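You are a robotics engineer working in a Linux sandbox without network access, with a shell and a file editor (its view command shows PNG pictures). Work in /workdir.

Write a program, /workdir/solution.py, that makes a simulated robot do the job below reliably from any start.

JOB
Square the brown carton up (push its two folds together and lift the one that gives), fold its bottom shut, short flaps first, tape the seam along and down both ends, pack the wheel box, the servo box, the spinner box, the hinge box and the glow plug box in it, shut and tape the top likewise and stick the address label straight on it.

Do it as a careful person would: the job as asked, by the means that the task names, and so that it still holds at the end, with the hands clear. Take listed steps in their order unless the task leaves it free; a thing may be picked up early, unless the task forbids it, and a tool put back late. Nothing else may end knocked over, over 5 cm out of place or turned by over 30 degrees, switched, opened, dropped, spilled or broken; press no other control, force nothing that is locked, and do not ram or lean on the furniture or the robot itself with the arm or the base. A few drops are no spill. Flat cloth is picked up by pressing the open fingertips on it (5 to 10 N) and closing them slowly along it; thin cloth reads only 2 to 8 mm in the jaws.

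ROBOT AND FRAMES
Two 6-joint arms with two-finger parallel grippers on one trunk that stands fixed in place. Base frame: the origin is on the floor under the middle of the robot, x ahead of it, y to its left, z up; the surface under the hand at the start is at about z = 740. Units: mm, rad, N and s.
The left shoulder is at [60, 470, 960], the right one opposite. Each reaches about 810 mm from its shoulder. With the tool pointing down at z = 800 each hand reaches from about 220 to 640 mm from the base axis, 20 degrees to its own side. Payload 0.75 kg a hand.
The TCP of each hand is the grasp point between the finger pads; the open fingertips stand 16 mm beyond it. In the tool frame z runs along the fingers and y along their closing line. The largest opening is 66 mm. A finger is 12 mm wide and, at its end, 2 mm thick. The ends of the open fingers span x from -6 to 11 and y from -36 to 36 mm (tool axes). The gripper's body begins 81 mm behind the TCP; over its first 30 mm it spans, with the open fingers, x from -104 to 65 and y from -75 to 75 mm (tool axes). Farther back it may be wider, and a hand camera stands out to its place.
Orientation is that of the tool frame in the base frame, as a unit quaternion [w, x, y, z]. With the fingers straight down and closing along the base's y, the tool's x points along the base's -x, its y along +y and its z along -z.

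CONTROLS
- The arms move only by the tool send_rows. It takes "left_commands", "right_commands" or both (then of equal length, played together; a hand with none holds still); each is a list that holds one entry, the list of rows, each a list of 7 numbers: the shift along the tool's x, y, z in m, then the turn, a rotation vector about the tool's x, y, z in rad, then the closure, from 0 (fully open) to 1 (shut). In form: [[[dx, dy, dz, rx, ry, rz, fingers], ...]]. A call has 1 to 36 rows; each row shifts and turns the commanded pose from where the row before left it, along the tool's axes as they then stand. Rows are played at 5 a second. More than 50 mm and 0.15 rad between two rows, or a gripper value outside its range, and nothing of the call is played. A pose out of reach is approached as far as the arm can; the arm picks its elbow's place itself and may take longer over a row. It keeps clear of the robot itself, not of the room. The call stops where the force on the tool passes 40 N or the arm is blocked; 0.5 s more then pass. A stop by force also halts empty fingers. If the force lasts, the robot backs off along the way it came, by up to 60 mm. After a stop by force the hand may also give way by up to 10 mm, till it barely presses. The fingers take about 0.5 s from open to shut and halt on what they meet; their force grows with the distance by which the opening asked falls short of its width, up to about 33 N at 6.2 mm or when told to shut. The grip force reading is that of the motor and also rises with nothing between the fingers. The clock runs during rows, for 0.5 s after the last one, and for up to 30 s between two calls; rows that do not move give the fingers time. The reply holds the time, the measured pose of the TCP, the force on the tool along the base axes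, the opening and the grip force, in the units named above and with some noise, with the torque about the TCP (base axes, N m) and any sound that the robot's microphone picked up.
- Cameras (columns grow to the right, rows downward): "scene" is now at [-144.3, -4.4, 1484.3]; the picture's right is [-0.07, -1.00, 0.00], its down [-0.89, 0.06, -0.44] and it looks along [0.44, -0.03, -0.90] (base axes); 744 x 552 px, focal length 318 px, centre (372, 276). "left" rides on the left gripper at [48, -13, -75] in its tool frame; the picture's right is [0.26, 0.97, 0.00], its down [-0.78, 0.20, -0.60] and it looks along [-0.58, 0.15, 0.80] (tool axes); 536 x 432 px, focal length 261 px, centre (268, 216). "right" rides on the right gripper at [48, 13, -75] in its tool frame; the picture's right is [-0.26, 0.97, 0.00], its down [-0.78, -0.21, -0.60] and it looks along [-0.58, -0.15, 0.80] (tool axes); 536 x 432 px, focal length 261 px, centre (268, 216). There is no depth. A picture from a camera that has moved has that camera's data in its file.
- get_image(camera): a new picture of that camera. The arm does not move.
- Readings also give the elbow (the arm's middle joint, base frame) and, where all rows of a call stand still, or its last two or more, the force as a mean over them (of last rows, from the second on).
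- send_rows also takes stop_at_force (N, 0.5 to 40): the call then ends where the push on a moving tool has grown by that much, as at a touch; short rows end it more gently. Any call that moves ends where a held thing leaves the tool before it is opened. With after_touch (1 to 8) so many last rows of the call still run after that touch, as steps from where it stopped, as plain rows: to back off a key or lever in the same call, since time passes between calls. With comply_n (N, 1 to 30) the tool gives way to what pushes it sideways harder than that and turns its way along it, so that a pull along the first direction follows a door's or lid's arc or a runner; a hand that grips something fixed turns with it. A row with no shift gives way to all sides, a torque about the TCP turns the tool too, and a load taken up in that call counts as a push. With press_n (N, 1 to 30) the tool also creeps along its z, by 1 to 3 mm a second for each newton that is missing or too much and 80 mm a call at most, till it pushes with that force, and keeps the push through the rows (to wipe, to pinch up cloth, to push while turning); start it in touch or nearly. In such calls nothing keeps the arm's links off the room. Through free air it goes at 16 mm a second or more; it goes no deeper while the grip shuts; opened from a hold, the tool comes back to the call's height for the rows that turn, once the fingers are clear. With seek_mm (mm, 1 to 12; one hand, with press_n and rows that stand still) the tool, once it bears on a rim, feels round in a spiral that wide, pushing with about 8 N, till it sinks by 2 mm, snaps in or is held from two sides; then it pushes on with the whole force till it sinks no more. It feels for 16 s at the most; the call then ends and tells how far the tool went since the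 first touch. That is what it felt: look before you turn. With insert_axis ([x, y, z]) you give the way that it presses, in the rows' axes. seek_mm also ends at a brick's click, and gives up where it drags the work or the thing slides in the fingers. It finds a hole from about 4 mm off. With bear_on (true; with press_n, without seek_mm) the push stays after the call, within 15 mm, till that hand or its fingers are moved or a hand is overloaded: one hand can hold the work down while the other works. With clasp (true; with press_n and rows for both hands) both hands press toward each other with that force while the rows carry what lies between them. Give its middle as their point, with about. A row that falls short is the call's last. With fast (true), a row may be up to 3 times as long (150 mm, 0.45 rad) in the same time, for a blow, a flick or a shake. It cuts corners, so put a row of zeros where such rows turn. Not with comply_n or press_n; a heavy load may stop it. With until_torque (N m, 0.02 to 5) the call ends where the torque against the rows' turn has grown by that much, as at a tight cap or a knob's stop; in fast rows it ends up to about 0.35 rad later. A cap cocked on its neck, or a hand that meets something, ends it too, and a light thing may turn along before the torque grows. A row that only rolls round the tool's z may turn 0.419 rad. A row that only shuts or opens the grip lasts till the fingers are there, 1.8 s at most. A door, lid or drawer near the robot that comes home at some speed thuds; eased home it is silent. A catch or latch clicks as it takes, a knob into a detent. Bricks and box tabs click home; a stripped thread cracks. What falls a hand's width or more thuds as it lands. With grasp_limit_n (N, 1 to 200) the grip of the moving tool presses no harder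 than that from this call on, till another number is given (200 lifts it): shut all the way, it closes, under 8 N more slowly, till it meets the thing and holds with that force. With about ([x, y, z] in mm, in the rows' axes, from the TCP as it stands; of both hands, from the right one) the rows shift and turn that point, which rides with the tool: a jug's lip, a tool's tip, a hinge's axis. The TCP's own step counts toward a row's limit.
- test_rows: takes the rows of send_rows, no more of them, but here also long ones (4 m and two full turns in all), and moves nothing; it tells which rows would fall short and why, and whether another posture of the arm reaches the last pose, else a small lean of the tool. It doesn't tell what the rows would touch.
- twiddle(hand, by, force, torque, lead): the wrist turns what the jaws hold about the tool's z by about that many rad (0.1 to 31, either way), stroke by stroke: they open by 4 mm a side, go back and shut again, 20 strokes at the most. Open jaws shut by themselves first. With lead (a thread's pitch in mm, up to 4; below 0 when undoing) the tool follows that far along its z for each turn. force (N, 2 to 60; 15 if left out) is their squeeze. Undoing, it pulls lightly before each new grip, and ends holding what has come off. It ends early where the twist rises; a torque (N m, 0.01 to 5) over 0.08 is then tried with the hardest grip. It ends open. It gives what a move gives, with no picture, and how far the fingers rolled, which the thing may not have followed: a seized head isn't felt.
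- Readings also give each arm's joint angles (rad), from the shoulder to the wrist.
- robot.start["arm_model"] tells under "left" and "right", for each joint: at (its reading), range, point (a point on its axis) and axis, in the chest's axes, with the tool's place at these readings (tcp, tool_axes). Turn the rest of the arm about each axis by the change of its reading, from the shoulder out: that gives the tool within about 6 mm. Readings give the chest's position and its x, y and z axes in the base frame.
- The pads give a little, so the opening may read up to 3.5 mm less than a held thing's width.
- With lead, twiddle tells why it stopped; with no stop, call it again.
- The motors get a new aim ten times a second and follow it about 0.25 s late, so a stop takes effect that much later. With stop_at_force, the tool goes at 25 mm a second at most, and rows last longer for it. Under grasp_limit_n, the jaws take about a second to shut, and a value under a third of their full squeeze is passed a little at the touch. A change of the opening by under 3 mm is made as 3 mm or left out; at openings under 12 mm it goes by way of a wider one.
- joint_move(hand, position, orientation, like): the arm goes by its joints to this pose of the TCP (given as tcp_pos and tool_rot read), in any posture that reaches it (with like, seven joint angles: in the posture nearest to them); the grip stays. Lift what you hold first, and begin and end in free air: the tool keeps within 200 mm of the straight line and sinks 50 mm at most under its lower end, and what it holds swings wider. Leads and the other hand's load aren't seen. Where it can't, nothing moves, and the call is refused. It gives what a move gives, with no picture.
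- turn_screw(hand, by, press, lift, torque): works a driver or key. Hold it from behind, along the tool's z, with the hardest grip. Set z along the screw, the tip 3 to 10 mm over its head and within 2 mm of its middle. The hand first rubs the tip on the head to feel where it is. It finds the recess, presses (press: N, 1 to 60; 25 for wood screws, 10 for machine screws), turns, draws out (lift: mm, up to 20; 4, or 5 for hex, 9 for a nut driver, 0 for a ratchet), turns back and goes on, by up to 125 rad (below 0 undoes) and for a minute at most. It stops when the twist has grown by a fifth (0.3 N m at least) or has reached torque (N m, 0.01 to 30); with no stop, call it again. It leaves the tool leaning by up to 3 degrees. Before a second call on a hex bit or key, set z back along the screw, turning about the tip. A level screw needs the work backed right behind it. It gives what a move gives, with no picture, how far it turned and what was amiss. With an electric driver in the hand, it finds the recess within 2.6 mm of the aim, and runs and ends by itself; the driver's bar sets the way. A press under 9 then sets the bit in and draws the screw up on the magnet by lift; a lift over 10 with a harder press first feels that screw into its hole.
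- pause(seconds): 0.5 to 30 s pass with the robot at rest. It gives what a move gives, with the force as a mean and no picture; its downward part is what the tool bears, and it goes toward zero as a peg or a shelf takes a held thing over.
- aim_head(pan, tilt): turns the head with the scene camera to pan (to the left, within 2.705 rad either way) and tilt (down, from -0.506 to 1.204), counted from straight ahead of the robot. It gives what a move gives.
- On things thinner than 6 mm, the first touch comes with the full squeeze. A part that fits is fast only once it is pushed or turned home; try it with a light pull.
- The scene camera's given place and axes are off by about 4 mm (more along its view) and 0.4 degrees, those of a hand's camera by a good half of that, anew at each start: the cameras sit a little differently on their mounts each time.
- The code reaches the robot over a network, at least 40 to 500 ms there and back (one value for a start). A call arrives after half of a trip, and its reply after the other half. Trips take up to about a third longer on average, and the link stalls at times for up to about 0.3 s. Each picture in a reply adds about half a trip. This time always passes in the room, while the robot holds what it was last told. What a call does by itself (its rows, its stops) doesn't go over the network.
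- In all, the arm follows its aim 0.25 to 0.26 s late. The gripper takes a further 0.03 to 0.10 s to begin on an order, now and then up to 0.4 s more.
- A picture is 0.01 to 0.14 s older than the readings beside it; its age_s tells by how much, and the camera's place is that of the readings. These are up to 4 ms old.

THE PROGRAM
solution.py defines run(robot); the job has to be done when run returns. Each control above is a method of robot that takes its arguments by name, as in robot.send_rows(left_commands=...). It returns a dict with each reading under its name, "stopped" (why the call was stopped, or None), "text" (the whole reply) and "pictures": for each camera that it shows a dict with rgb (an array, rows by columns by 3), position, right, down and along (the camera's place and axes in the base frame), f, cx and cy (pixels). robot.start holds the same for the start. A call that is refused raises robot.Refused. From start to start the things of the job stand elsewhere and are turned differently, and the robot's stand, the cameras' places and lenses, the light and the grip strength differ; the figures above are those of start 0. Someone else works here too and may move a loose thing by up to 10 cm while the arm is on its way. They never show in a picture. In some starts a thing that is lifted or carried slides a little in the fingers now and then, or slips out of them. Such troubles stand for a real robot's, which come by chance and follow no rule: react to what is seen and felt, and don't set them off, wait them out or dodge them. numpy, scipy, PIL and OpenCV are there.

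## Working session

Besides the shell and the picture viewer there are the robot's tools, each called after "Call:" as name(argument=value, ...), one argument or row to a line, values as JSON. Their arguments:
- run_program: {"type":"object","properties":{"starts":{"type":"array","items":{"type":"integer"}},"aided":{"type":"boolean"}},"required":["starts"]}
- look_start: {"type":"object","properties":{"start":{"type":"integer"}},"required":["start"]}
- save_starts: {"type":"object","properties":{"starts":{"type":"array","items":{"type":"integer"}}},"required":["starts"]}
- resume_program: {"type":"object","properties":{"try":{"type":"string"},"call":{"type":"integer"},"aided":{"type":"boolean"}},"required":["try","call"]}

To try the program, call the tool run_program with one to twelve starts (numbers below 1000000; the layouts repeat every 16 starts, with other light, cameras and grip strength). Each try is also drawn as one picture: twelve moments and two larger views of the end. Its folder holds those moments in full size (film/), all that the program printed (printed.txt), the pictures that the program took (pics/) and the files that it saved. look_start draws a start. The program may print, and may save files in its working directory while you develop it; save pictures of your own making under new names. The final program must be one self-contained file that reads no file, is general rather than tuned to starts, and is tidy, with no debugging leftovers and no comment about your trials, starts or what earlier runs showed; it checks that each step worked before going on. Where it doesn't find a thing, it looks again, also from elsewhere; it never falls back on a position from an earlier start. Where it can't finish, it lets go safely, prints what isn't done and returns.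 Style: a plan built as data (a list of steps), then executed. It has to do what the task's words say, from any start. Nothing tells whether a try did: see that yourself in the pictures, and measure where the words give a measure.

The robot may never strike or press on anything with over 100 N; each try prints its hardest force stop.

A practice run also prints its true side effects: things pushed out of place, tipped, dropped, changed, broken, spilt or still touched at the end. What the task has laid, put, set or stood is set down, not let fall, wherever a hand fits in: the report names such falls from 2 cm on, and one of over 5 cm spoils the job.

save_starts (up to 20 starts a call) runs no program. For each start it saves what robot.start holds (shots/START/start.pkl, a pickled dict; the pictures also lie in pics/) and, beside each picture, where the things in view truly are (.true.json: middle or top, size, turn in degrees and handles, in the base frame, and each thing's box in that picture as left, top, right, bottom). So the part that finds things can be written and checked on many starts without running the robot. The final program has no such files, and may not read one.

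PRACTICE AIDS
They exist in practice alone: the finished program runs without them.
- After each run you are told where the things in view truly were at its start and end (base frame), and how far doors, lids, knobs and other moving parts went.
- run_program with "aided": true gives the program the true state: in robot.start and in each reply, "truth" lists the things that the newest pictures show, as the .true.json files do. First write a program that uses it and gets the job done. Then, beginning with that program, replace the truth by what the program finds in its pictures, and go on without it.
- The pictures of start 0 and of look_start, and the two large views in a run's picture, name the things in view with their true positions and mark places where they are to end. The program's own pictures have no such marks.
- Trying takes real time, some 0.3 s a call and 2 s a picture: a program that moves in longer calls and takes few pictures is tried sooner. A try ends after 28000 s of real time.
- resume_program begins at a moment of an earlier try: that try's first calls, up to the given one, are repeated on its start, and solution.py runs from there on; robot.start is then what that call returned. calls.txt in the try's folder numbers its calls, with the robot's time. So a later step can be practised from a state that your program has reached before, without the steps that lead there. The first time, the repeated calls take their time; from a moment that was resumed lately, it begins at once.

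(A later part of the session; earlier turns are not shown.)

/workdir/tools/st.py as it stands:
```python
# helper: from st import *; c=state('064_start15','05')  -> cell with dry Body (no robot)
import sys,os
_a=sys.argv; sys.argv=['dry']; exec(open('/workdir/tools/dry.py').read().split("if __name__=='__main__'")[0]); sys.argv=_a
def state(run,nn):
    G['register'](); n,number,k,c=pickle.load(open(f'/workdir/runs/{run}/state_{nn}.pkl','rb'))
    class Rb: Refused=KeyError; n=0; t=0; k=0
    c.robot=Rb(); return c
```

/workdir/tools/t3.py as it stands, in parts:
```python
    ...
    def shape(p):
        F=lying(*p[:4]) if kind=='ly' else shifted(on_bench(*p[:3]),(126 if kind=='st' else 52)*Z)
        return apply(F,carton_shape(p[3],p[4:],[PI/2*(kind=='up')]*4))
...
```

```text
truly, at the end (base frame, mm): brown carton middle [433.0, -38.0, 792.0], turned -38.0 degrees; address label middle [369.0, -127.0, 845.0], turned 53.0 degrees; blue tape gun middle [463.0, -520.0, 769.0], turned 6.0 degrees; brown carton back top flap middle [367.0, -133.0, 843.0], turned to 90.3 degrees (shut 90.0, open 0.0); brown carton right top flap middle [446.0, -147.0, 836.0], turned to 94.2 degrees (shut 90.0, open 0.0); brown carton back wall middle [344.0, -163.0, 792.0], turned to 92.5 degrees (shut 90.0, open 0.0); label feeder middle [581.0, -375.0, 777.0], turned -90.0 degrees; brown carton right wall middle [477.0, -169.0, 792.0], turned to 87.5 degrees (shut 90.0, open 0.0); brown carton front top flap middle [409.0, -68.0, 843.0], turned to 90.3 degrees (shut 90.0, open 0.0); brown carton left top flap middle [331.0, -54.0, 839.0], turned to 90.5 degrees (shut 90.0, open 0.0)
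truly, parts that move: brown carton back bottom flap turns from 90 (shut) to 0 (open) degrees: 0 at the start, -1.1 to 90.4 on the way, 90 at the end; brown carton back wall turns from 90 (shut) to 0 (open) degrees: 178 at the start, 45 to 178 on the way, 92.5 at the end; brown carton front bottom flap turns from 90 (shut) to 0 (open) degrees: 0 at the start, -0.5 to 90.4 on the way, 90 at the end; brown carton left bottom flap turns from 90 (shut) to 0 (open) degrees: 0 at the start, 0 to 154.7 on the way, 89.9 at the end; brown carton left wall turns from 90 (shut) to 0 (open) degrees: 2 at the start, 2 to 135 on the way, 87.5 at the end; brown carton back top flap turns from 90 (shut) to 0 (open) degrees: 0 at the start, -45.2 to 90.4 on the way, 90.3 at the end; brown carton left top flap turns from 90 (shut) to 0 (open) degrees: 0 at the start, 0 to 149.3 on the way, 90.5 at the end; brown carton front top flap turns from 90 (shut) to 0 (open) degrees: 0 at the start, -43.6 to 90.4 on the way, 90.3 at the end

start 77: the program ran to its end; ended at 715 s after 323 calls; force stops 1, the hardest at 40 N; side effects: none; picture: runs/093_start77/film.png
truly, at the start (base frame, mm): brown carton middle [420.0, -10.0, 742.0], turned -90.0 degrees; wheel box middle [444.0, 395.0, 753.0], turned 22.0 degrees; brown carton inside top [375.0, -10.0, 818.0], turned -90.0 degrees; servo box middle [499.0, 232.0, 755.0], turned 60.0 degrees; spinner box middle [543.0, 343.0, 760.0], turned -84.0 degrees; hinge box middle [404.0, 263.0, 750.0], turned -158.0 degrees; glow plug box middle [286.0, 374.0, 751.0], turned 120.0 degrees; address label middle [555.0, -375.0, 815.0], turned -90.0 degrees; brown carton back bottom flap middle [331.0, -160.0, 751.0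], turned to 0.0 degrees (shut 90.0, open 0.0); brown carton front bottom flap middle [331.0, -10.0, 742.0], turned to 0.0 degrees (shut 90.0, open 0.0); brown carton back wall middle [420.0, -160.0, 751.0], turned to 178.0 degrees (shut 90.0, open 0.0); brown carton left bottom flap middle [335.0, 25.0, 748.0], turned to 0.0 degrees (shut 90.0, open 0.0); brown carton left wall middle [420.0, 25.0, 748.0], turned to 2.0 degrees (shut 90.0, open 0.0); brown carton back top flap middle [509.0, -160.0, 751.0], turned to 0.0 degrees (shut 90.0, open 0.0); carton leaflet middle [627.0, -65.0, 885.0], turned -90.0 degrees; brown carton front top flap middle [509.0, -10.0, 742.0], turned to 0.0 degrees (shut 90.0, open 0.0)
truly, at the end (base frame, mm): brown carton middle [433.0, -35.0, 792.0], turned -40.0 degrees; address label middle [363.0, -119.0, 845.0], turned 50.0 degrees; blue tape gun middle [452.0, -520.0, 769.0], turned 4.0 degrees; brown carton back top flap middle [359.0, -123.0, 843.0], turned to 90.4 degrees (shut 90.0, open 0.0); brown carton right top flap middle [440.0, -141.0, 837.0], turned to 93.7 degrees (shut 90.0, open 0.0); brown carton back wall middle [335.0, -153.0, 792.0], turned to 90.3 degrees (shut 90.0, open 0.0); label feeder middle [581.0, -375.0, 777.0], turned -90.0 degrees; brown carton right wall middle [469.0, -166.0, 792.0], turned to 89.7 degrees (shut 90.0, open 0.0); brown carton front top flap middle [408.0, -64.0, 843.0], turned to 90.5 degrees (shut 90.0, open 0.0); brown carton left top flap middle [327.0, -46.0, 837.0], turned to 93.1 degrees (shut 90.0, open 0.0)
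truly, parts that move: brown carton back bottom flap turns from 90 (shut) to 0 (open) degrees: 0 at the start, -5.8 to 90.5 on the way, 90 at the end; brown carton front bottom flap turns from 90 (shut) to 0 (open) degrees: 0 at the start, 0 to 90.5 on the way, 90.1 at the end; brown carton back wall turns from 90 (shut) to 0 (open) degrees: 178 at the start, 45 to 178 on the way, 90.3 at the end; brown carton left bottom flap turns from 90 (shut) to 0 (open) degrees: 0 at the start, 0 to 154.6 on the way, 90 at the end; brown carton left wall turns from 90 (shut) to 0 (open) degrees: 2 at the start, 2 to 135 on the way, 89.7 at the end; brown carton back top flap turns from 90 (shut) to 0 (open) degrees: 0 at the start, -44.7 to 90.6 on the way, 90.4 at the end; brown carton front top flap turns from 90 (shut) to 0 (open) degrees: 0 at the start, -45.5 to 90.6 on the way, 90.5 at the end; brown carton left top flap turns from 90 (shut) to 0 (open) degrees: 0 at the start, 0 to 149.1 on the way, 93.1 at the end
```

```bash
cd /workdir; tools/over 093; tools/sq 093
```

```text
## 000_start*
65 x373 y  78 |   7.1 F  10  14 | dz 8 e   4 -0.6 F  15   8 | 3 e   8 -0.6 F  23  15 | R e -13 -2.3 F -17   8 | e   2 -4.1 F   3  -3  87
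66 x404 y 119 |   6.5 F  12  16 | dz 7 e   5 -0.6 F  11   6 | 3 e  12 -0.6 F  24  14 | R e -14 -1.8 F -19  10 | e   2 -6.4 F   3  -4  88
68 x433 y 146 |   3.9 F   9  12 | dz 5 e   6 -0.9 F  11   8 | 5 e  15 -0.9 F  22  13 | R e -17 -1.4 F -18   7 | e   2 -4.8 F   7  -1  88
71 x399 y 166 |   5.7 F   8  15 | dz 6 e   6 -0.7 F  11   9 | 4 e  13 -0.5 F  22  14 | R e -14 -0.7 F -20  11 | e   2 -5.7 F   3  -5  81
72 x327 y 252 |   5.5 F   8  18 | dz 6 e   6  1.8 F  13  10 | 2 e  10  1.6 F  22  16 | R e -10 -1.5 F -20  12 | e   4 -1.1 F   4  -5  88
73 x369 y 177 |   5.8 F  11  20 | dz 6 e   6 -0.8 F  14  10 | 2 e   9 -1.0 F  21  16 | R e -10 -1.5 F -19  10 | e   3 -6.8 F   5  -5  88
74 x479 y  89 |   7.0 F  12  13 | dz 8 e   5 -0.7 F  12   6 | 5 e  14 -0.8 F  22  11 | R e -19 -2.6 F -16   5 | e   3 -5.5 F   8   0  88
75 x402 y 117 |   6.5 F  12  21 | dz 7 e   5 -0.6 F  14   9 | 4 e  12 -0.7 F  24  14 | R e -14 -1.4 F -20  12 | e   2 -4.9 F   2  -5  85
76 x481 y 129 |   2.4 F   6   8 | dz 4 e   8 -1.5 F  10   6 | 7 e  22 -1.3 F  24  12 | R e -20 -1.4 F -22   9 | e   3 -8.1 F   7   0  86
77 x397 y 118 |   7.1 F  -3   1 | dz 0 e  -0  7.1 F  -3   1 | 0 e  -0  7.1 F  -3   1 | R e   0  9.9 F   0   0 | e   0 -3.7 F   1  -5 STOP 2
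77 x397 y 118 |   6.4 F  10  16 | dz 7 e   6 -0.5 F  13   6 | 4 e  14 -0.6 F  25  14 | R e -17 -1.4 F -22   7 | e   4 -6.7 F   6  -5  91
78 x417 y 235 |   4.4 F  11  19 | dz 5 e   4 -0.7 F   8   5 | 5 e  13 -0.5 F  22  16 | R e -21 -6.1 F -19   4 | e 166-167.8 F   1   3 STOP 2
78 x418 y 232 |   4.2 F  10  19 | dz 5 e   5 -0.4 F   9   7 | 6 e  16 -0.5 F  25  17 | R e -25 -3.3 F -20   6 | e   2 -5.4 F   2  -5  86tools/over: line 3: printf: 093: invalid octal number
awk: fatal: cannot open file `/workdir/runs/000_start*/out.txt' for reading: No such file or directory
```

```bash
cd /workdir; cat tools/over; cat tools/sq | head -30; tools/over 93
```

```text
#!/bin/bash
# over RUN : failure overview
for d in /workdir/runs/$(printf %03d $1)_start*; do echo "## $(basename $d)"; awk '/^==/{h=$2" "$3" "$4" "$5; next} /TROUBLE|CHECK FAILED|GAVE UP|Traceback|Error|^END|   gun |   held|   on |   tape/{print "  ["h"]" $0}' $d/out.txt | sed 's/array//g; s/  */ /g' | grep -v "${V:-XXXX}" | cut -c1-${W:-170}; done
#!/usr/bin/env python3
import sys,glob,re
for run in sys.argv[1:]:
  for d in sorted(glob.glob(f'/workdir/runs/{int(run):03d}_start*')):
    t=open(d+'/out.txt').read()
    if '== 3 ' not in t: continue
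    t=t.split('== 3 ')[1].split('== 4 ')[0]
    for part in t.split('CHECK FAILED'):
        M=[[list(map(float,re.findall(r'-?\d+\.?\d*',h))) for h in re.split(r' r\[',l.split('l[')[1])] for l in part.split('\n') if l.startswith('    m') and ' l[' in l and ' r[' in l]
        k=[i for i,m in enumerate(M) if m[0][2]<760 and m[1][2]<775]
        if not k or 'push_on' not in part: continue
        f=lambda m,j:'e%4.0f%5.1f F%4d%4d'%(m[j][4],m[j][5],m[j][8],m[j][9])
        a,b,c=M[k[0]],M[k[min(1,len(k)-1)]],M[k[-1]]; n=M[k[-1]+1] if len(M)>k[-1]+1 else c
        print(d[-2:],'x%d y%4d'%tuple(a[0][:2]),'|',f(a,0)[5:],'| dz%2d'%(b[0][2]-a[0][2]),f(b,0),'|',len(k)-1,f(c,0),'| R',f(c,1),'|',f(n,0),'STOP' if 'TROUBLE' in part else '',(re.findall(r'corner (\d+)',part) or [''])[-1])
## 093_start65
 [7 take the tape] gun (([ -2.3, 1.9, -26.9]), ([0., 7., 0.]))
 [8 tape the bottom] tape [ 0 0 0 0 213 214 215 220 212 220 211 201 200 191 191]
 [9 put the tape] gun (([ 0.4, -1.9, -1.6]), ([-0. , 0.9, 0. ]))
 [10 make sure of] tape [140 135 143 158]
 [21 take the tape] gun (([ -2.4, 2.1, -27. ]), ([-0. , 7.1, -0. ]))
 [22 tape the top] tape [221 217 214 221 216 224 225 216 215 206 217 191 197 189 189]
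 [23 put the tape] gun (([ 0.4, -1. , -3.9]), ([ 0. , 1.4, -0. ]))
 [24 make sure of] tape [154 142 151 158]
 [25 take the label] held -0.30518949792496236 0.29534450664922135 1.1006650280339159 1.0
 [26 stick it on] on -0.30630127367148097 34.40900408313967 -0.2700872017776762 1.0
 [27 take the hands]END 319 739s
## 093_start66
 [7 take the tape] gun (([-1. , 1.6, -7.9]), ([ 0. , 0.4, -0. ]))
 [8 tape the bottom] tape [ 0 0 215 0 209 217 216 214 213 218 216 205 204 196 195]
 [9 put the tape] gun (([ 0. , -1.4, 2.3]), ([-0. , -0.4, -0. ]))
 [10 make sure of] tape [144 149 152 153]
 [21 take the tape] gun (([-1.3, 2.6, -5.1]), ([ 0. , -0.5, 0. ]))
 [22 tape the top] tape [220 212 217 217 213 212 213 218 217 215 218 190 192 192 186]
 [23 put the tape] gun (([-0.4, -0.6, -2. ]), ([ 0., 1., -0.]))
 [24 make sure of] tape [152 143 145 152]
 [25 take the label] held 2.7638205044459188 1.1828949453300077 1.5275568189987947 1.0
 [26 stick it on] on -2.5620020589764856 33.314739880253676 -0.74386431639315 1.0
 [27 take the hands]END 323 734s
## 093_start68
 [2 make room for] TROUBLE the fingers have missed the glow plug box
 [2 make room for] CHECK FAILED make room for the carton
 [7 take the tape] gun (([ -1.7, 1.3, -11.7]), ([ 0. , 2.2, -0. ]))
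 [8 tape the bottom] tape [ 0 215 220 220 212 218 215 217 210 212 218 209 203 193 191]
 [9 put the tape] gun (([-0.6, -0.4, -2.3]), ([ 0. , 0.7, -0. ]))
 [10 make sure of] tape [161 157 152 151]
 [16 pack the hinge] TROUBLE the left arm cannot reach [639. 251. 762.]
 [16 pack the hinge] CHECK FAILED pack the hinge box
 [21 take the tape] gun (([ 0.1, -1.1, 4. ]), ([-0. , -0.8, -0. ]))
 [22 tape the top] TROUBLE a move was cut short: stopped in row 7 (left hand): the held thing left the tool; the commanded pose is now the measured one
 [22 tape the top] tape [ 64 90 78 83 106 119 159 77 92 93 106 99 102 107 112]
 [22 tape the top] CHECK FAILED tape the top
 [22 tape the top] TROUBLE the tape gun is not to be seen
 [22 tape the top] tape [ 97 97 98 91 92 88 115 79 96 90 96 106 109 109 111]
 [22 tape the top] CHECK FAILED tape the top
 [22 tape the top] TROUBLE the tape gun is not to be seen
 [22 tape the top] tape [100 93 91 94 95 95 127 83 95 98 90 105 107 109 112]
 [22 tape the top] CHECK FAILED tape the top
 [22 tape the top]GAVE UP tape the top the tape gun is not to be seen
## 093_start70
 [2 make room for] TROUBLE no way is found for the carrying aside
 [2 make room for] CHECK FAILED make room for the carton
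 [2 make room for] TROUBLE no way is found for the carrying aside
 [2 make room for] CHECK FAILED make room for the carton
 [2 make room for] TROUBLE no way is found for the carrying aside
 [2 make room for] CHECK FAILED make room for the carton
 [2 make room for]GAVE UP make room for the carton no way is found for the carrying aside
## 093_start71
 [7 take the tape] gun (([-0.3, 0.7, -4.5]), ([-0., -2., 0.]))
 [8 tape the bottom] tape [230 0 0 0 214 215 215 214 214 216 217 192 197 195 194]
 [9 put the tape] gun (([ 0.2, -1.6, 1.9]), ([-0. , -0.2, 0. ]))
 [10 make sure of] tape [142 138 139 138]
 [21 take the tape] gun (([ 0.8, -0.9, -15.5]), ([-0. , 3.2, 0. ]))
 [22 tape the top] tape [220 216 217 217 216 216 215 212 219 217 217 180 189 190 188]
 [23 put the tape] gun (([ 0.8, -2.2, 4. ]), ([-0. , -0.6, -0. ]))
 [24 make sure of] tape [139 138 138 148]
 [25 take the label] held 2.8526388810361123 -2.3629470736996567 1.2424644785877452 1.0
 [26 stick it on] on -0.46806592580601425 32.80280273119329 -0.7781791767397394 1.0
 [27 take the hands]END 303 710s
## 093_start72
 [7 take the tape] gun (([ 0.4, -0.3, -3.8]), ([-0. , -1.1, 0. ]))
 [8 tape the bottom] tape [ 0 0 0 0 216 214 215 209 213 216 213 202 195 192 194]
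 [9 put the tape] gun (([ 0.6, -2.4, -0.5]), ([ 0. , 0.6, -0. ]))
 [10 make sure of] tape [137 133 136 136]
 [21 take the tape] gun (([-2. , 3.5, -6.6]), ([ 0. , -1.1, 0. ]))
 [22 tape the top] tape [219 218 215 220 218 215 217 220 212 217 216 196 191 190 187]
 [23 put the tape] gun (([-0.7, -0.6, -1.4]), ([-0. , 0.6, -0. ]))
 [24 make sure of] tape [136 136 136 142]
 [25 take the label] held 2.0753788584694117 1.9256649771277676 0.3400680533657761 1.0
 [26 stick it on] on 1.0010080709200224 34.12655892406988 -0.0879585041789042 1.0
 [27 take the hands]END 329 814s
## 093_start73
 [7 take the tape] gun (([-1.9, 3.2, -7.7]), ([ 0. , -1.4, -0. ]))
 [8 tape the bottom] tape [228 219 0 0 215 213 212 214 213 216 216 202 195 191 192]
 [9 put the tape] gun (([ 0.1, -2. , 2.9]), ([ 0. , -0.6, -0. ]))
 [10 make sure of] tape [152 143 144 144]
 [21 take the tape] gun (([ -1.1, 2.8, -10.6]), ([0. , 1.5, 0. ]))
 [22 tape the top] tape [220 216 214 217 216 213 216 216 215 215 215 197 195 195 193]
 [23 put the tape] gun (([ 0. , -1.2, -1. ]), ([-0. , 0.8, 0. ]))
 [24 make sure of] tape [138 139 139 148]
 [25 take the label] held 0.026188584116516866 2.193145096054446 0.45590360151219794 1.0
 [26 stick it on] on 0.4089311899794019 38.70729228562869 0.1223287304209976 1.0
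 [27 take the hands]END 314 742s
## 093_start74
 [2 make room for] TROUBLE the fingers have missed the servo box
 [2 make room for] CHECK FAILED make room for the carton
 [7 take the tape] gun (([ -0.2, 1.1, -13.6]), ([-0. , 1.8, -0. ]))
 [8 tape the bottom] tape [ 0 0 214 213 210 211 211 215 212 216 215 205 198 198 204]
 [9 put the tape] gun (([ 0.3, -1. , 1.3]), ([0., 0., 0.]))
 [10 make sure of] tape [151 154 149 156]
 [21 take the tape] gun (([ 0.4, 0.5, -9.3]), ([ 0. , 1.2, -0. ]))
 [22 tape the top] tape [218 213 212 213 213 214 214 214 211 214 216 205 209 209 201]
 [23 put the tape] gun (([ 0.5, -1.3, -1.1]), ([ 0. , 0.5, -0. ]))
 [24 make sure of] tape [154 158 167 168]
 [25 take the label] held 3.684575101177124 2.648484650996761 1.226449216040013 1.0
 [26 stick it on] on -1.6507565294057907 32.95777590692991 -0.4196072247101072 1.0
 [27 take the hands]END 356 848s
## 093_start75
 [7 take the tape] gun (([ 0.6, -3. , -20.4]), ([0. , 5.4, 0. ]))
 [8 tape the bottom] tape [ 0 0 218 215 215 213 216 215 217 218 216 205 196 193 193]
 [9 put the tape] gun (([ 1.4, -4.1, -7.5]), ([0., 3., 0.]))
 [10 make sure of] tape [144 147 150 159]
 [21 take the tape] gun (([ -0.9, -1.3, -28.1]), ([ 0. , 6.6, -0. ]))
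 [22 tape the top] tape [216 217 216 218 217 216 214 220 219 218 217 198 195 187 186]
 [23 put the tape] gun (([ 1.2, -3.7, -6.5]), ([ 0. , 2.6, -0. ]))
 [24 make sure of] tape [148 149 147 154]
 [25 take the label] held 3.7596094457624094 0.3424863873651742 0.5044255647455267 1.0
 [26 stick it on] on -0.8823825107158605 33.879928703754345 0.11358725744847559 1.0
 [27 take the hands]END 330 735s
## 093_start76
 [7 take the tape] gun (([-0.8, 2.2, -0.3]), ([-0. , -2.8, -0. ]))
 [8 tape the bottom] tape [ 0 214 0 213 213 209 211 212 216 216 217 210 214 206 203]
 [9 put the tape] gun (([-0.2, -1.5, -0.6]), ([ 0. , 0.3, -0. ]))
 [10 make sure of] tape [151 152 155 161]
 [14 pack the servo] TROUBLE the fingers have missed the servo box
 [14 pack the servo] CHECK FAILED pack the servo box
 [21 take the tape] gun (([-0.3, 1.9, -7.5]), ([-0. , -0.9, 0. ]))
 [22 tape the top] tape [222 215 220 211 216 211 214 220 212 213 215 204 196 196 201]
 [23 put the tape] gun (([ 0.9, -2.7, -0.7]), ([-0. , 0.5, -0. ]))
 [24 make sure of] tape [161 166 174 176]
 [25 take the label] held -2.6371343826074263 -1.311371695071719 1.0650383788074513 1.0
 [26 stick it on] on -2.0417503998819186 32.558377121928864 0.031463059768670386 1.0
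 [27 take the hands]END 356 729s
## 093_start77
 [3 square the carton] TROUBLE a move was cut short: stopped in row 8 (right hand): the force on the tool passed its limit at 40 N (the readings are from after the stop);
 [3 square the carton] CHECK FAILED square the carton up
 [7 take the tape] gun (([ 0.6, -1.9, -13.4]), ([-0. , -0.4, 0. ]))
 [8 tape the bottom] tape [ 0 0 0 218 214 216 215 215 214 214 217 209 206 200 200]
 [9 put the tape] gun (([ 1.2, -3.5, 2.6]), ([ 0. , -0.3, -0. ]))
 [10 make sure of] tape [144 142 149 153]
 [21 take the tape] gun (([ -2. , 0.4, -33.2]), ([-0. , 8.2, -0. ]))
 [22 tape the top] tape [214 216 219 218 215 213 216 216 215 213 219 199 195 193 192]
 [23 put the tape] gun (([ 0.8, -2.1, -2.2]), ([-0., 1., 0.]))
 [24 make sure of] tape [159 151 156 159]
 [25 take the label] held 4.302449486328791 0.6673794956375977 1.8216888227916581 1.0
 [26 stick it on] on -0.5932890663154096 34.890827815691594 -0.6030919337945801 1.0
 [27 take the hands]END 317 700s
## 093_start78
 [0 survey the bench] TROUBLE the cameras do not agree on the mat
 [0 survey the bench] CHECK FAILED survey the bench
 [0 survey the bench] TROUBLE the cameras do not agree on the mat
 [0 survey the bench] CHECK FAILED survey the bench
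 [3 square the carton] TROUBLE a move was cut short: stopped in row 17 (left hand): the force on the tool passed its limit at 40 N (the readings are from after the stop);
 [3 square the carton] CHECK FAILED square the carton up
 [7 take the tape] gun (([ -3. , 0.4, -43.7]), ([ 0. , 11.5, 0. ]))
 [8 tape the bottom] tape [ 0 0 0 211 210 213 208 216 210 214 211 210 210 209 209]
 [9 put the tape] gun (([ 1.9, -3.4, -1.6]), ([-0. , 0.8, -0. ]))
 [10 make sure of] tape [144 137 139 140]
 [13 pack the wheel] TROUBLE the left arm cannot reach [675. 255. 883.]
 [13 pack the wheel] CHECK FAILED pack the wheel box
 [13 pack the wheel] TROUBLE the left arm cannot reach [678. 256. 763.]
 [13 pack the wheel] CHECK FAILED pack the wheel box
 [13 pack the wheel] TROUBLE the left arm cannot reach [678. 256. 763.]
 [13 pack the wheel] CHECK FAILED pack the wheel box
 [13 pack the wheel]GAVE UP pack the wheel box the left arm cannot reach [678. 256. 763.]
```

```bash
cd /workdir; M=1 W=200 tools/brief 93 68 20 22 | head -70; cat runs/093_start68/calls.txt | sed -n 330,362p | cut -c1-160
```

```text
== 20 fold the long top flaps (call 301, 627s, cpu 66)
 way long_fold l {facing: 1, tilt: 3, lean: -10} cost 2.9 slack 0.55 q5 0.42 q3 1.33 {}
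 way long_fold r {facing: 1, tilt: 3, lean: -20} cost 4.8 slack 0.53 q5 0.46 q3 2.07 {}
 m 302 633s l[487 56 897] e[0.4 -2.7 -2.8] 0.4 F[7 -5 -1] w0.0 g20 r[262 -240 901] e[1.2 1.8 2.1] 0.5 F[2 -1 2] w0.0 g22
 m 304 640s l[385 -67 855] e[10.3 0.5 3.6] 1.4 F[2 4 5] w0.0 g20 r[361 -122 857] e[0.7 2.1 3.8] 0.7 F[0 0 6] w0.0 g21
 m 305 642s l[423 -24 957] e[0.4 -3.9 -1.6] 0.2 F[0 1 -4] w0.0 g20 r[324 -163 954] e[0.6 -0.6 1] 0.5 F[2 2 -3] w0.0 g21
 carton upright [373 -93] az 144 corner 89 [44 92 39 92] sup 0.96
== 21 take the tape gun for the top (call 306, 642s, cpu 66)
 m 308 646s l[330 420 1080] e[0.6 -1.3 4.3] 0.8 F[6 -2 2] w0.0 g21 r[330 -420 1080] e[-0.1 0.5 5.8] 0.4 F[1 1 -4] w0.0 g21
 way work_with_the_gun r {tilt: 37, roll: 0, swivel: 10} cost 15.9 slack 0.31 q5 0.32 q3 1.07 {own stand: 10}
 m 310 652s r[470 -636 889] e[1.2 1.2 1] 0.5 F[1 -1 2] w49.9 g0
 m 312 653s r[512 -617 824] e[-0.8 -0.9 2.8] 0.3 F[-5 2 3] w49.9 g0
 m 313 654s r[512 -617 824] e[2.6 -0 -0.4] 0.6 F[-3 1 2] w49.9 g0
 m 314 655s r[512 -617 824] e[1.1 0.6 -1.8] 0.4 F[6 -3 -3] w49.9 g0
 m 315 657s r[517 -617 764] e[1.2 0.8 -2.6] 0.1 F[-4 1 3] w49.9 g0
 m 316 658s r[517 -617 764] e[1.6 0.9 -2.7] 0.2 F[-6 1 4] w21.6 g27
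 m 318 669s r[530 -203 1152] e[0.3 4.2 -9.5] 1.5 F[-8 -2 -9] w21.6 g27
 gun (array([0.1, -1.1, 4]), array([-0 , -0.8, -0]))
== 22 tape the top (call 319, 669s, cpu 67)
 way hold_on_both_flaps l {tilt: 50, facing: -1} cost 2.9 slack 0.59 q5 0.46 q3 1.61 {}
 m 320 672s l[324 -57 923] e[-1.2 -5.5 0] 0.6 F[-2 7 1] w65.8 g0
 m 322 675s l[324 -57 837] e[-5.7 -12.5 21.9] 3.0 F[-4 0 16] w66.0 g0
 m 323 676s r[532 -203 1152] e[1.5 4.1 -10.6] 1.5 F[2 1 -1] w21.6 g27
 m 324 678s r[532 -203 1009] e[0.3 1.3 -10.1] 0.9 F[2 0 -1] w21.6 g27
 m 325 679s r[532 -203 1009] e[-0.4 3.6 -9.8] 0.9 F[-1 -1 -8] w21.6 g26
 m 326 680s r[532 -203 1009] e[-0.2 1.4 -3.4] 0.4 F[0 1 -8] w21.6 g27
 m 327 681s r[511 -187 1000] e[-0.4 2.1 -2.1] 0.4 F[9 3 -6] w21.6 g27
 m 328 682s r[493 -174 1000] e[4.7 -5.4 -1] 1.8 F[11 1 -4] w21.8 g27
 TEXT 329 [heard: rip]
 m 329 683s r[490 -172 1000] e[5.4 -5.8 -1.1] 2.1 F[12 1 -5] w21.8 g27
 TEXT 330 [heard: rip]
 m 330 690s r[403 -105 1042] e[-0 0.4 13] 2.0 F[7 5 1] w21.6 g27
 m 331 691s l[324 -37 897] e[0 -2.8 -1.7] 0.4 F[2 -7 -2] w65.8 g0
 way hold_beside_the_seam l {lean: 0.6} cost 1.4 slack 0.55 q5 0.65 q3 1.53 {}
 TEXT 332 [stopped in row 7 (left hand): the held thing left the tool; the commanded pose is now the measured one]
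 TROUBLE a move was cut short: stopped in row 7 (left hand): the held thing left the tool; the commanded pose is now the measured one
 m 332 694s l[379 -20 906] e[2.4 9.1 38.4] 55.9 F[0 0 0] w0.0 g20
 m 335 697s l[380 -11 944] e[-0.4 -0.1 -0] 0.1 F[-1 2 -1] w20.0 g0 r[400 -105 1054] e[0.6 -0.6 0.1] 0.2 F[3 3 2] w23.4 g8
 m 336 698s l[357 17 1020] e[-0.7 -2.6 -1.8] 0.2 F[-1 0 -5] w20.0 g0
 TEXT 337 [heard: snap]
 m 337 700s r[364 -139 1087] e[0.7 -1.1 -8.4] 1.3 F[6 4 -4] w23.4 g6
 carton upright [411 -62] az 117 corner 90 [90 92 98 92] sup 0.90
 tape [64 90 78 83 106 119 159 77 92 93 106 99 102 107 112]
 CHECK FAILED tape the top
 m 341 704s l[330 420 1080] e[-3.5 -5 1.2] 0.7 F[5 -1 2] w20.0 g0 r[330 -420 1080] e[-0.6 -0.1 -2.2] 0.5 F[0 0 -8] w22.9 g4
 TEXT 343 [heard: thud, thud, thud]
 m 343 706s r[464 -555 956] e[-0.6 1.4 3.1] 0.2 F[-8 1 -2] w65.8 g0
 m 345 708s r[478 -630 956] e[1.5 2.3 -0.5] 0.3 F[-8 4 -1] w65.8 g0
 m 347 712s r[507 -493 956] e[3.4 0.6 0] 0.3 F[-7 1 -1] w65.8 g0
 TROUBLE the tape gun is not to be seen
 carton upright [397 -70] az 109 corner 89 [90 92 98 92] sup 0.93
 tape [97 97 98 91 92 88 115 79 96 90 96 106 109 109 111]
 CHECK FAILED tape the top
 m 352 714s r[330 -420 1080] e[4 -2.4 1] 0.5 F[5 1 2] w65.8 g0
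 m 354 716s r[464 -555 956] e[-1.1 -1.8 -1.4] 0.1 F[-8 1 -2] w65.8 g0
 m 356 718s r[478 -630 956] e[1.4 -1.3 -1.2] 0.4 F[-8 3 -1] w65.8 g0
 m 358 722s r[507 -493 956] e[2.8 -0.8 -1.4] 0.1 F[-8 2 -3] w65.8 g0
 TROUBLE the tape gun is not to be seen
 carton upright [397 -70] az 109 corner 89 [90 92 98 92] sup 0.93
 tape [100 93 91 94 95 95 127 83 95 98 90 105 107 109 112]
 CHECK FAILED tape the top
GAVE UP tape the top the tape gun is not to be seen
 m 362 724s r[330 -420 1080] e[-1.3 0.2 1] 0.7 F[6 2 2] w65.8 g0
330 690.2 s send_rows
331 691.4 s send_rows
332 693.9 s send_rows
333 694.7 s joint_move
334 695.5 s joint_move
335 696.8 s send_rows
336 698.4 s send_rows
337 700.3 s send_rows
338 700.4 s get_image
339 701.2 s get_image
340 701.3 s get_image
341 704.4 s send_rows
342 704.5 s get_image
343 706.5 s send_rows
344 706.5 s get_image
345 708.5 s send_rows
346 708.5 s get_image
347 711.6 s send_rows
348 711.7 s get_image
349 711.9 s get_image
350 712.0 s get_image
351 712.2 s get_image
352 714.3 s send_rows
353 714.4 s get_image
354 716.3 s send_rows
355 716.4 s get_image
356 718.3 s send_rows
357 718.4 s get_image
358 721.5 s send_rows
359 721.5 s get_image
360 721.7 s get_image
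361 721.9 s get_image
362 724.0 s send_rows
```

View /workdir/runs/093_start68/film.png

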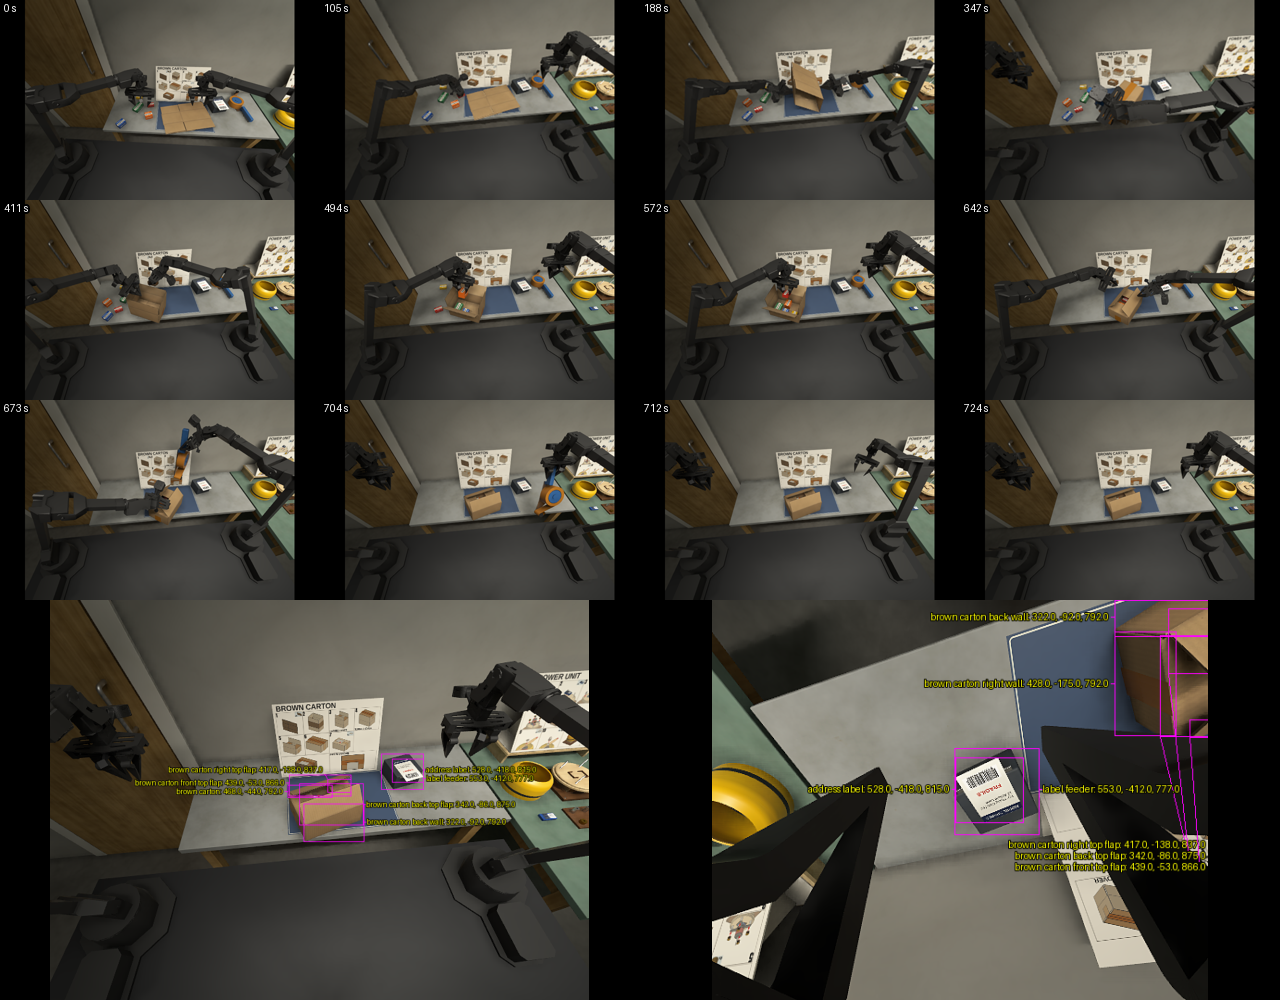

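```bash
cd /workdir; ls runs/093_start68/film; ls runs/093_start68/*.png | tail -22 | tr '\n' ' '; for s in 65 66 71 72 73 74 75 76 77; do M=1 W=200 tools/brief 93 $s 22 22 | sed -n '4p;11,20p' | grep -v TEXT | cut -c1-100 | grep " l\[" | head -3; done
```

```text
00_0s.png
01_105s.png
02_188s.png
03_347s.png
04_411s.png
05_494s.png
06_572s.png
07_642s.png
08_673s.png
09_704s.png
10_712s.png
11_724s.png
runs/093_start68/v075s.png runs/093_start68/v076s.png runs/093_start68/v077s.png runs/093_start68/v078r.png runs/093_start68/v079s.png runs/093_start68/v080s.png runs/093_start68/v081s.png runs/093_start68/v082s.png runs/093_start68/v083s.png runs/093_start68/v084s.png runs/093_start68/v085r.png runs/093_start68/v086r.png runs/093_start68/v087r.png runs/093_start68/v088s.png runs/093_start68/v089s.png runs/093_start68/v090s.png runs/093_start68/v091s.png runs/093_start68/v092r.png runs/093_start68/v093r.png runs/093_start68/v094r.png runs/093_start68/v095s.png runs/093_start68/v096s.png  m 258 589s l[328 -56 837] e[1.6 -8.7 23.4] 2.8 F[-1 -1 15] w65.9 g0
 m 268 608s l[328 -36 897] e[-0.6 -0.5 -3.7] 0.3 F[2 -8 -4] w65.9 g0
 m 269 612s l[384 -20 906] e[1.6 -0.4 -1.4] 0.9 F[-5 5 1] w0.0 g23
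 m 262 587s l[327 -53 837] e[0.1 -7.6 23.1] 2.3 F[-1 0 16] w65.9 g0
 m 271 604s l[327 -33 897] e[-2.9 0.7 -5.9] 0.5 F[2 -7 -4] w65.9 g0
 m 272 608s l[383 -17 906] e[-2 0.9 -4.4] 0.7 F[-6 5 1] w0.0 g24
 m 240 554s l[330 -52 837] e[3.5 -8.9 22.3] 2.2 F[0 0 16] w65.9 g0
 m 251 573s l[330 -32 897] e[1.8 0.2 -6.7] 0.9 F[2 -8 -4] w65.9 g0
 m 252 577s l[385 -14 906] e[-1.2 1.4 -6.6] 0.8 F[-7 6 0] w0.0 g26
 m 271 659s l[326 -57 837] e[-2.7 -10.9 22.2] 2.8 F[-1 -1 17] w66.1 g0
 m 279 676s l[326 -37 897] e[-4.4 -2.5 -7.7] 0.6 F[2 -8 -3] w65.8 g0
 m 280 680s l[380 -18 906] e[-4.4 -1.1 -7.4] 1.0 F[-7 6 0] w0.0 g26
 m 254 591s l[333 -56 837] e[2.1 -8.3 21.9] 2.7 F[0 0 14] w65.7 g0
 m 264 609s l[333 -36 897] e[1.5 -0.8 -2.2] 0.1 F[2 -7 -3] w65.7 g0
 m 265 613s l[389 -21 906] e[4.4 0.4 -5.7] 1.0 F[-6 5 0] w0.0 g24
 m 291 679s l[374 -46 834] e[1.9 -5.7 21.7] 1.9 F[0 -1 15] w66.0 g0
 m 299 696s l[374 -26 894] e[0.4 0.5 -4.2] 0.9 F[4 -8 -3] w66.0 g0
 m 300 699s l[425 -20 897] e[-0.8 1.4 -3] 0.7 F[-4 5 3] w0.0 g26
 m 267 585s l[329 -54 837] e[-0.7 -6.3 23.5] 2.4 F[0 1 20] w66.0 g0
 m 279 604s l[329 -34 897] e[-3.6 -0.6 -8.4] 1.1 F[2 -8 -3] w66.0 g0
 m 280 608s l[385 -18 906] e[-2.3 0.5 -7.6] 0.9 F[-6 5 0] w0.0 g19
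 m 288 578s l[376 -43 834] e[4 -5.7 19.5] 1.7 F[0 0 14] w66.0 g0
 m 298 595s l[376 -23 894] e[0.7 -0.4 -0.3] 0.5 F[4 -6 -2] w66.0 g0
 m 299 597s l[417 -29 907] e[1.8 0.4 -1] 0.7 F[-4 5 3] w0.0 g26
 m 254 554s l[329 -52 837] e[3.6 -4.9 23] 2.3 F[-1 4 19] w65.5 g0
 m 265 572s l[329 -32 897] e[-0.4 1.9 -10.2] 1.1 F[3 -8 -3] w65.5 g0
 m 266 576s l[386 -18 906] e[2.8 1.8 -6.1] 0.9 F[-6 6 2] w0.0 g21
```

```bash
cd /workdir; python3 - <<'EOF'
import cv2,numpy as np
R='runs/093_start68/'
ims=[]
for f in ['v079s.png','v080s.png','film/08_673s.png','v081s.png','v082s.png','film/09_704s.png']:
    im=cv2.imread(R+f); h,w=im.shape[:2]; k=w/744
    c=im[int(150*k):int(390*k),int(250*k):int(490*k)]
    ims.append(cv2.resize(c,(480,480),interpolation=cv2.INTER_CUBIC))
cv2.imwrite('/tmp/m.png',np.vstack([np.hstack(ims[:3]),np.hstack(ims[3:])]))
EOF
L=1 tools/brief 93 68 21 22 | head -20
```

```text
== 21 take the tape gun for the top (call 306, 642s, cpu 66)
 look v076s 307 bbf=90 btf=44 bw=90 fbf=90 ftf=39 ltf=88 lw=89 rbf=89 rtf=93 rw=89 ton[419.0, -30.0, 792.0] -37.0 90
 look v077s 309 btf=44 bw=90 ftf=39 ltf=88 rtf=93 rw=89 ton[419.0, -30.0, 792.0] -37.0 90
 look v078r 311 
 look v079s 319 btf=44 bw=90 ftf=39 ltf=88 rbf=89 rtf=93 rw=89 ton[419.0, -30.0, 792.0] -37.0 90
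 gun (array([0.1, -1.1, 4]), array([-0 , -0.8, -0]))
== 22 tape the top (call 319, 669s, cpu 67)
 look v080s 321 btf=44 bw=90 ftf=39 ltf=88 lw=89 rtf=93 rw=89
 TEXT 329 [heard: rip]
 TEXT 330 [heard: rip]
 TEXT 332 [stopped in row 7 (left hand): the held thing left the tool; the commanded pose is now the measured one]
 TROUBLE a move was cut short: stopped in row 7 (left hand): the held thing left the tool; the commanded pose is now the measured one
 TEXT 337 [heard: snap]
 look v081s 338 btf=27 bw=90 ftf=52 ltf=88 lw=89 rtf=93 rw=89 ton[478.0, -27.0, 792.0] -64.0 90
 carton upright [411 -62] az 117 corner 90 [90 92 98 92] sup 0.90
 look v082s 339 btf=27 bw=90 ftf=52 ltf=88 lw=89 rtf=93 rw=89 ton[478.0, -27.0, 792.0] -64.0 90
 tape [64 90 78 83 106 119 159 77 92 93 106 99 102 107 112]
 CHECK FAILED tape the top
 look v083s 340 btf=27 bw=90 ftf=52 ltf=88 lw=89 rtf=93 rw=89 ton[478.0, -27.0, 792.0] -64.0 90
 look v084s 342 btf=33 bw=90 ftf=52 rtf=93 rw=89 ton[468.0, -44.0, 792.0] -73.0 90
```

View /tmp/m.png

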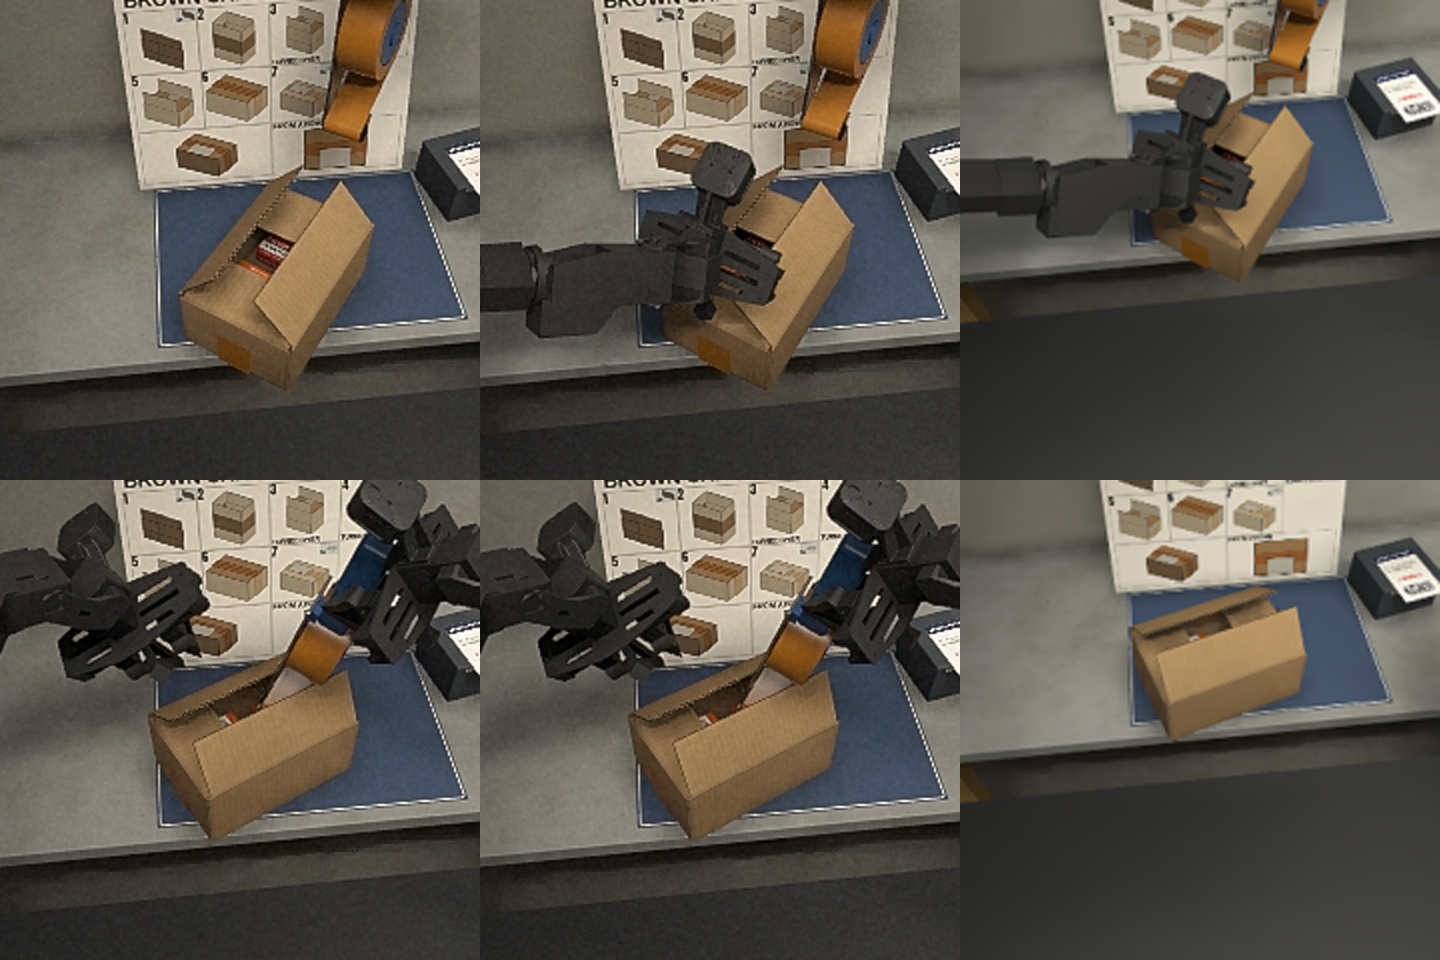

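```bash
cd /workdir; cat tools/vw.py; M=1 L=1 W=220 tools/brief 93 68 0 2 | cut -c1-220 | grep -v "^ m " | head -60
```

```text
# helper: view(run,'v061l') -> (View, dict) from harness files
exec(open('/workdir/tools/st.py').read())
def view(run,name):
    d=pickle.load(open(f'/workdir/runs/{run}/{name}.pkl','rb')); p=d['pose']
    v=View(dict(rgb=cv2.imread(f'/workdir/runs/{run}/{name}.png')[:,:,::-1],f=d['f'],cx=d['cx'],cy=d['cy'],position=p[:3,3],right=p[:3,0],down=p[:3,1],along=p[:3,2]),None,d['balls'],d['screens'])
    v.balance(d['grey']); v.arm=name[-1]!='s' or None
    if d['carton']: d['C']=Carton(*d['carton'])
    return v,d
== 0 survey the bench (call 0, 0s, cpu 0)
 look v001s 5 bbf=0 bw=178 ton[433.0, -78.0, 742.0] -78.0 0 ide[389.0, -87.0, 818.0] -78.0 None
== 1 find the things (call 30, 38s, cpu 5)
 look v018s 31 bbf=0 bw=178 rbf=0 rw=2 ton[433.0, -78.0, 742.0] -78.0 0 ide[389.0, -87.0, 818.0] -78.0 None
 look v019s 32 bbf=0 bw=178 rbf=0 rw=2 ton[433.0, -78.0, 742.0] -78.0 0 ide[389.0, -87.0, 818.0] -78.0 None
 carton lying [450 -152] az 12 corner 2 [0 0 0 -0] sup 0.99
 look v020s 33 bbf=0 bw=178 rbf=0 rw=2 ton[433.0, -78.0, 742.0] -78.0 0 ide[389.0, -87.0, 818.0] -78.0 None
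 look v021s 34 bbf=0 bw=178 rbf=0 rw=2 ton[433.0, -78.0, 742.0] -78.0 0 ide[389.0, -87.0, 818.0] -78.0 None
== 2 make room for the carton (call 34, 38s, cpu 6)
 way push_on_the_folds l {facing: 1, skew: 0, offset: 0} cost 6.0 slack 0.39 q5 0.68 q3 1.40 {}
 way push_on_the_folds r {facing: 1, skew: 0, offset: 0} cost 5.5 slack 0.59 q5 0.66 q3 1.98 {}
 way carrying_aside l {quarter: 0, pitch: 17, skew: 0, side: 0, spot: array([559., 327., 2]), name: glow plug box} cost 2.0 slack 0.29 q5 0.70 q3 1.09 {}
 look v022l 36 
 TROUBLE the fingers have missed the glow plug box
 look v023s 46 bbf=0 bw=178 rbf=0 rw=2 ton[433.0, -78.0, 742.0] -78.0 0 ide[389.0, -87.0, 818.0] -78.0 None
 CHECK FAILED make room for the carton
 way push_on_the_folds l {facing: 1, skew: 0, offset: 0} cost 6.0 slack 0.39 q5 0.68 q3 1.40 {}
 way push_on_the_folds r {facing: 1, skew: 0, offset: 0} cost 5.5 slack 0.59 q5 0.66 q3 1.98 {}
 way carrying_aside l {quarter: 0, pitch: 17, skew: 16, side: 0, spot: array([406., 260., 2]), name: glow plug box} cost 3.3 slack 0.41 q5 0.37 q3 1.33 {spinner box: 12}
 look v024l 48 
 way carrying_aside l {quarter: 0, pitch: 17, skew: 0, side: 0, spot: array([471., 348., 2]), name: spinner box} cost 1.3 slack 0.63 q5 0.43 q3 1.70 {}
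 look v025l 57 
 way carrying_aside l {quarter: 0, pitch: 17, skew: 0, side: 0, spot: array([516., 217., 3]), name: wheel box} cost 1.1 slack 0.53 q5 0.53 q3 1.57 {}
 look v026l 66 
 way nudge_of_the_flat_carton r {facing: 1, tilt: -12, turn: 0, offset: -45, travel: 100} cost 3.0 slack 0.29 q5 0.82 q3 1.69 {}
 look v027s 77 bbf=0 btf=0 bw=178 fbf=0 ltf=0 rbf=0 rw=2 ide[389.0, -87.0, 818.0] -78.0 None
 look v028s 83 bbf=0 rbf=0 rw=2 ide[412.0, 16.0, 818.0] -88.0 None
 carton lying [461 -57] az 2 corner 2 [0 -0 0 0] sup 1.00
 look v029s 84 bbf=0 rbf=0 rw=2 ide[412.0, 16.0, 818.0] -88.0 None
 way push_on_the_folds l {facing: 1, skew: 0, offset: -18} cost 6.2 slack 0.41 q5 0.59 q3 1.43 {}
 way push_on_the_folds r {facing: 1, skew: -15, offset: -18} cost 6.5 slack 0.57 q5 0.58 q3 1.95 {}
```

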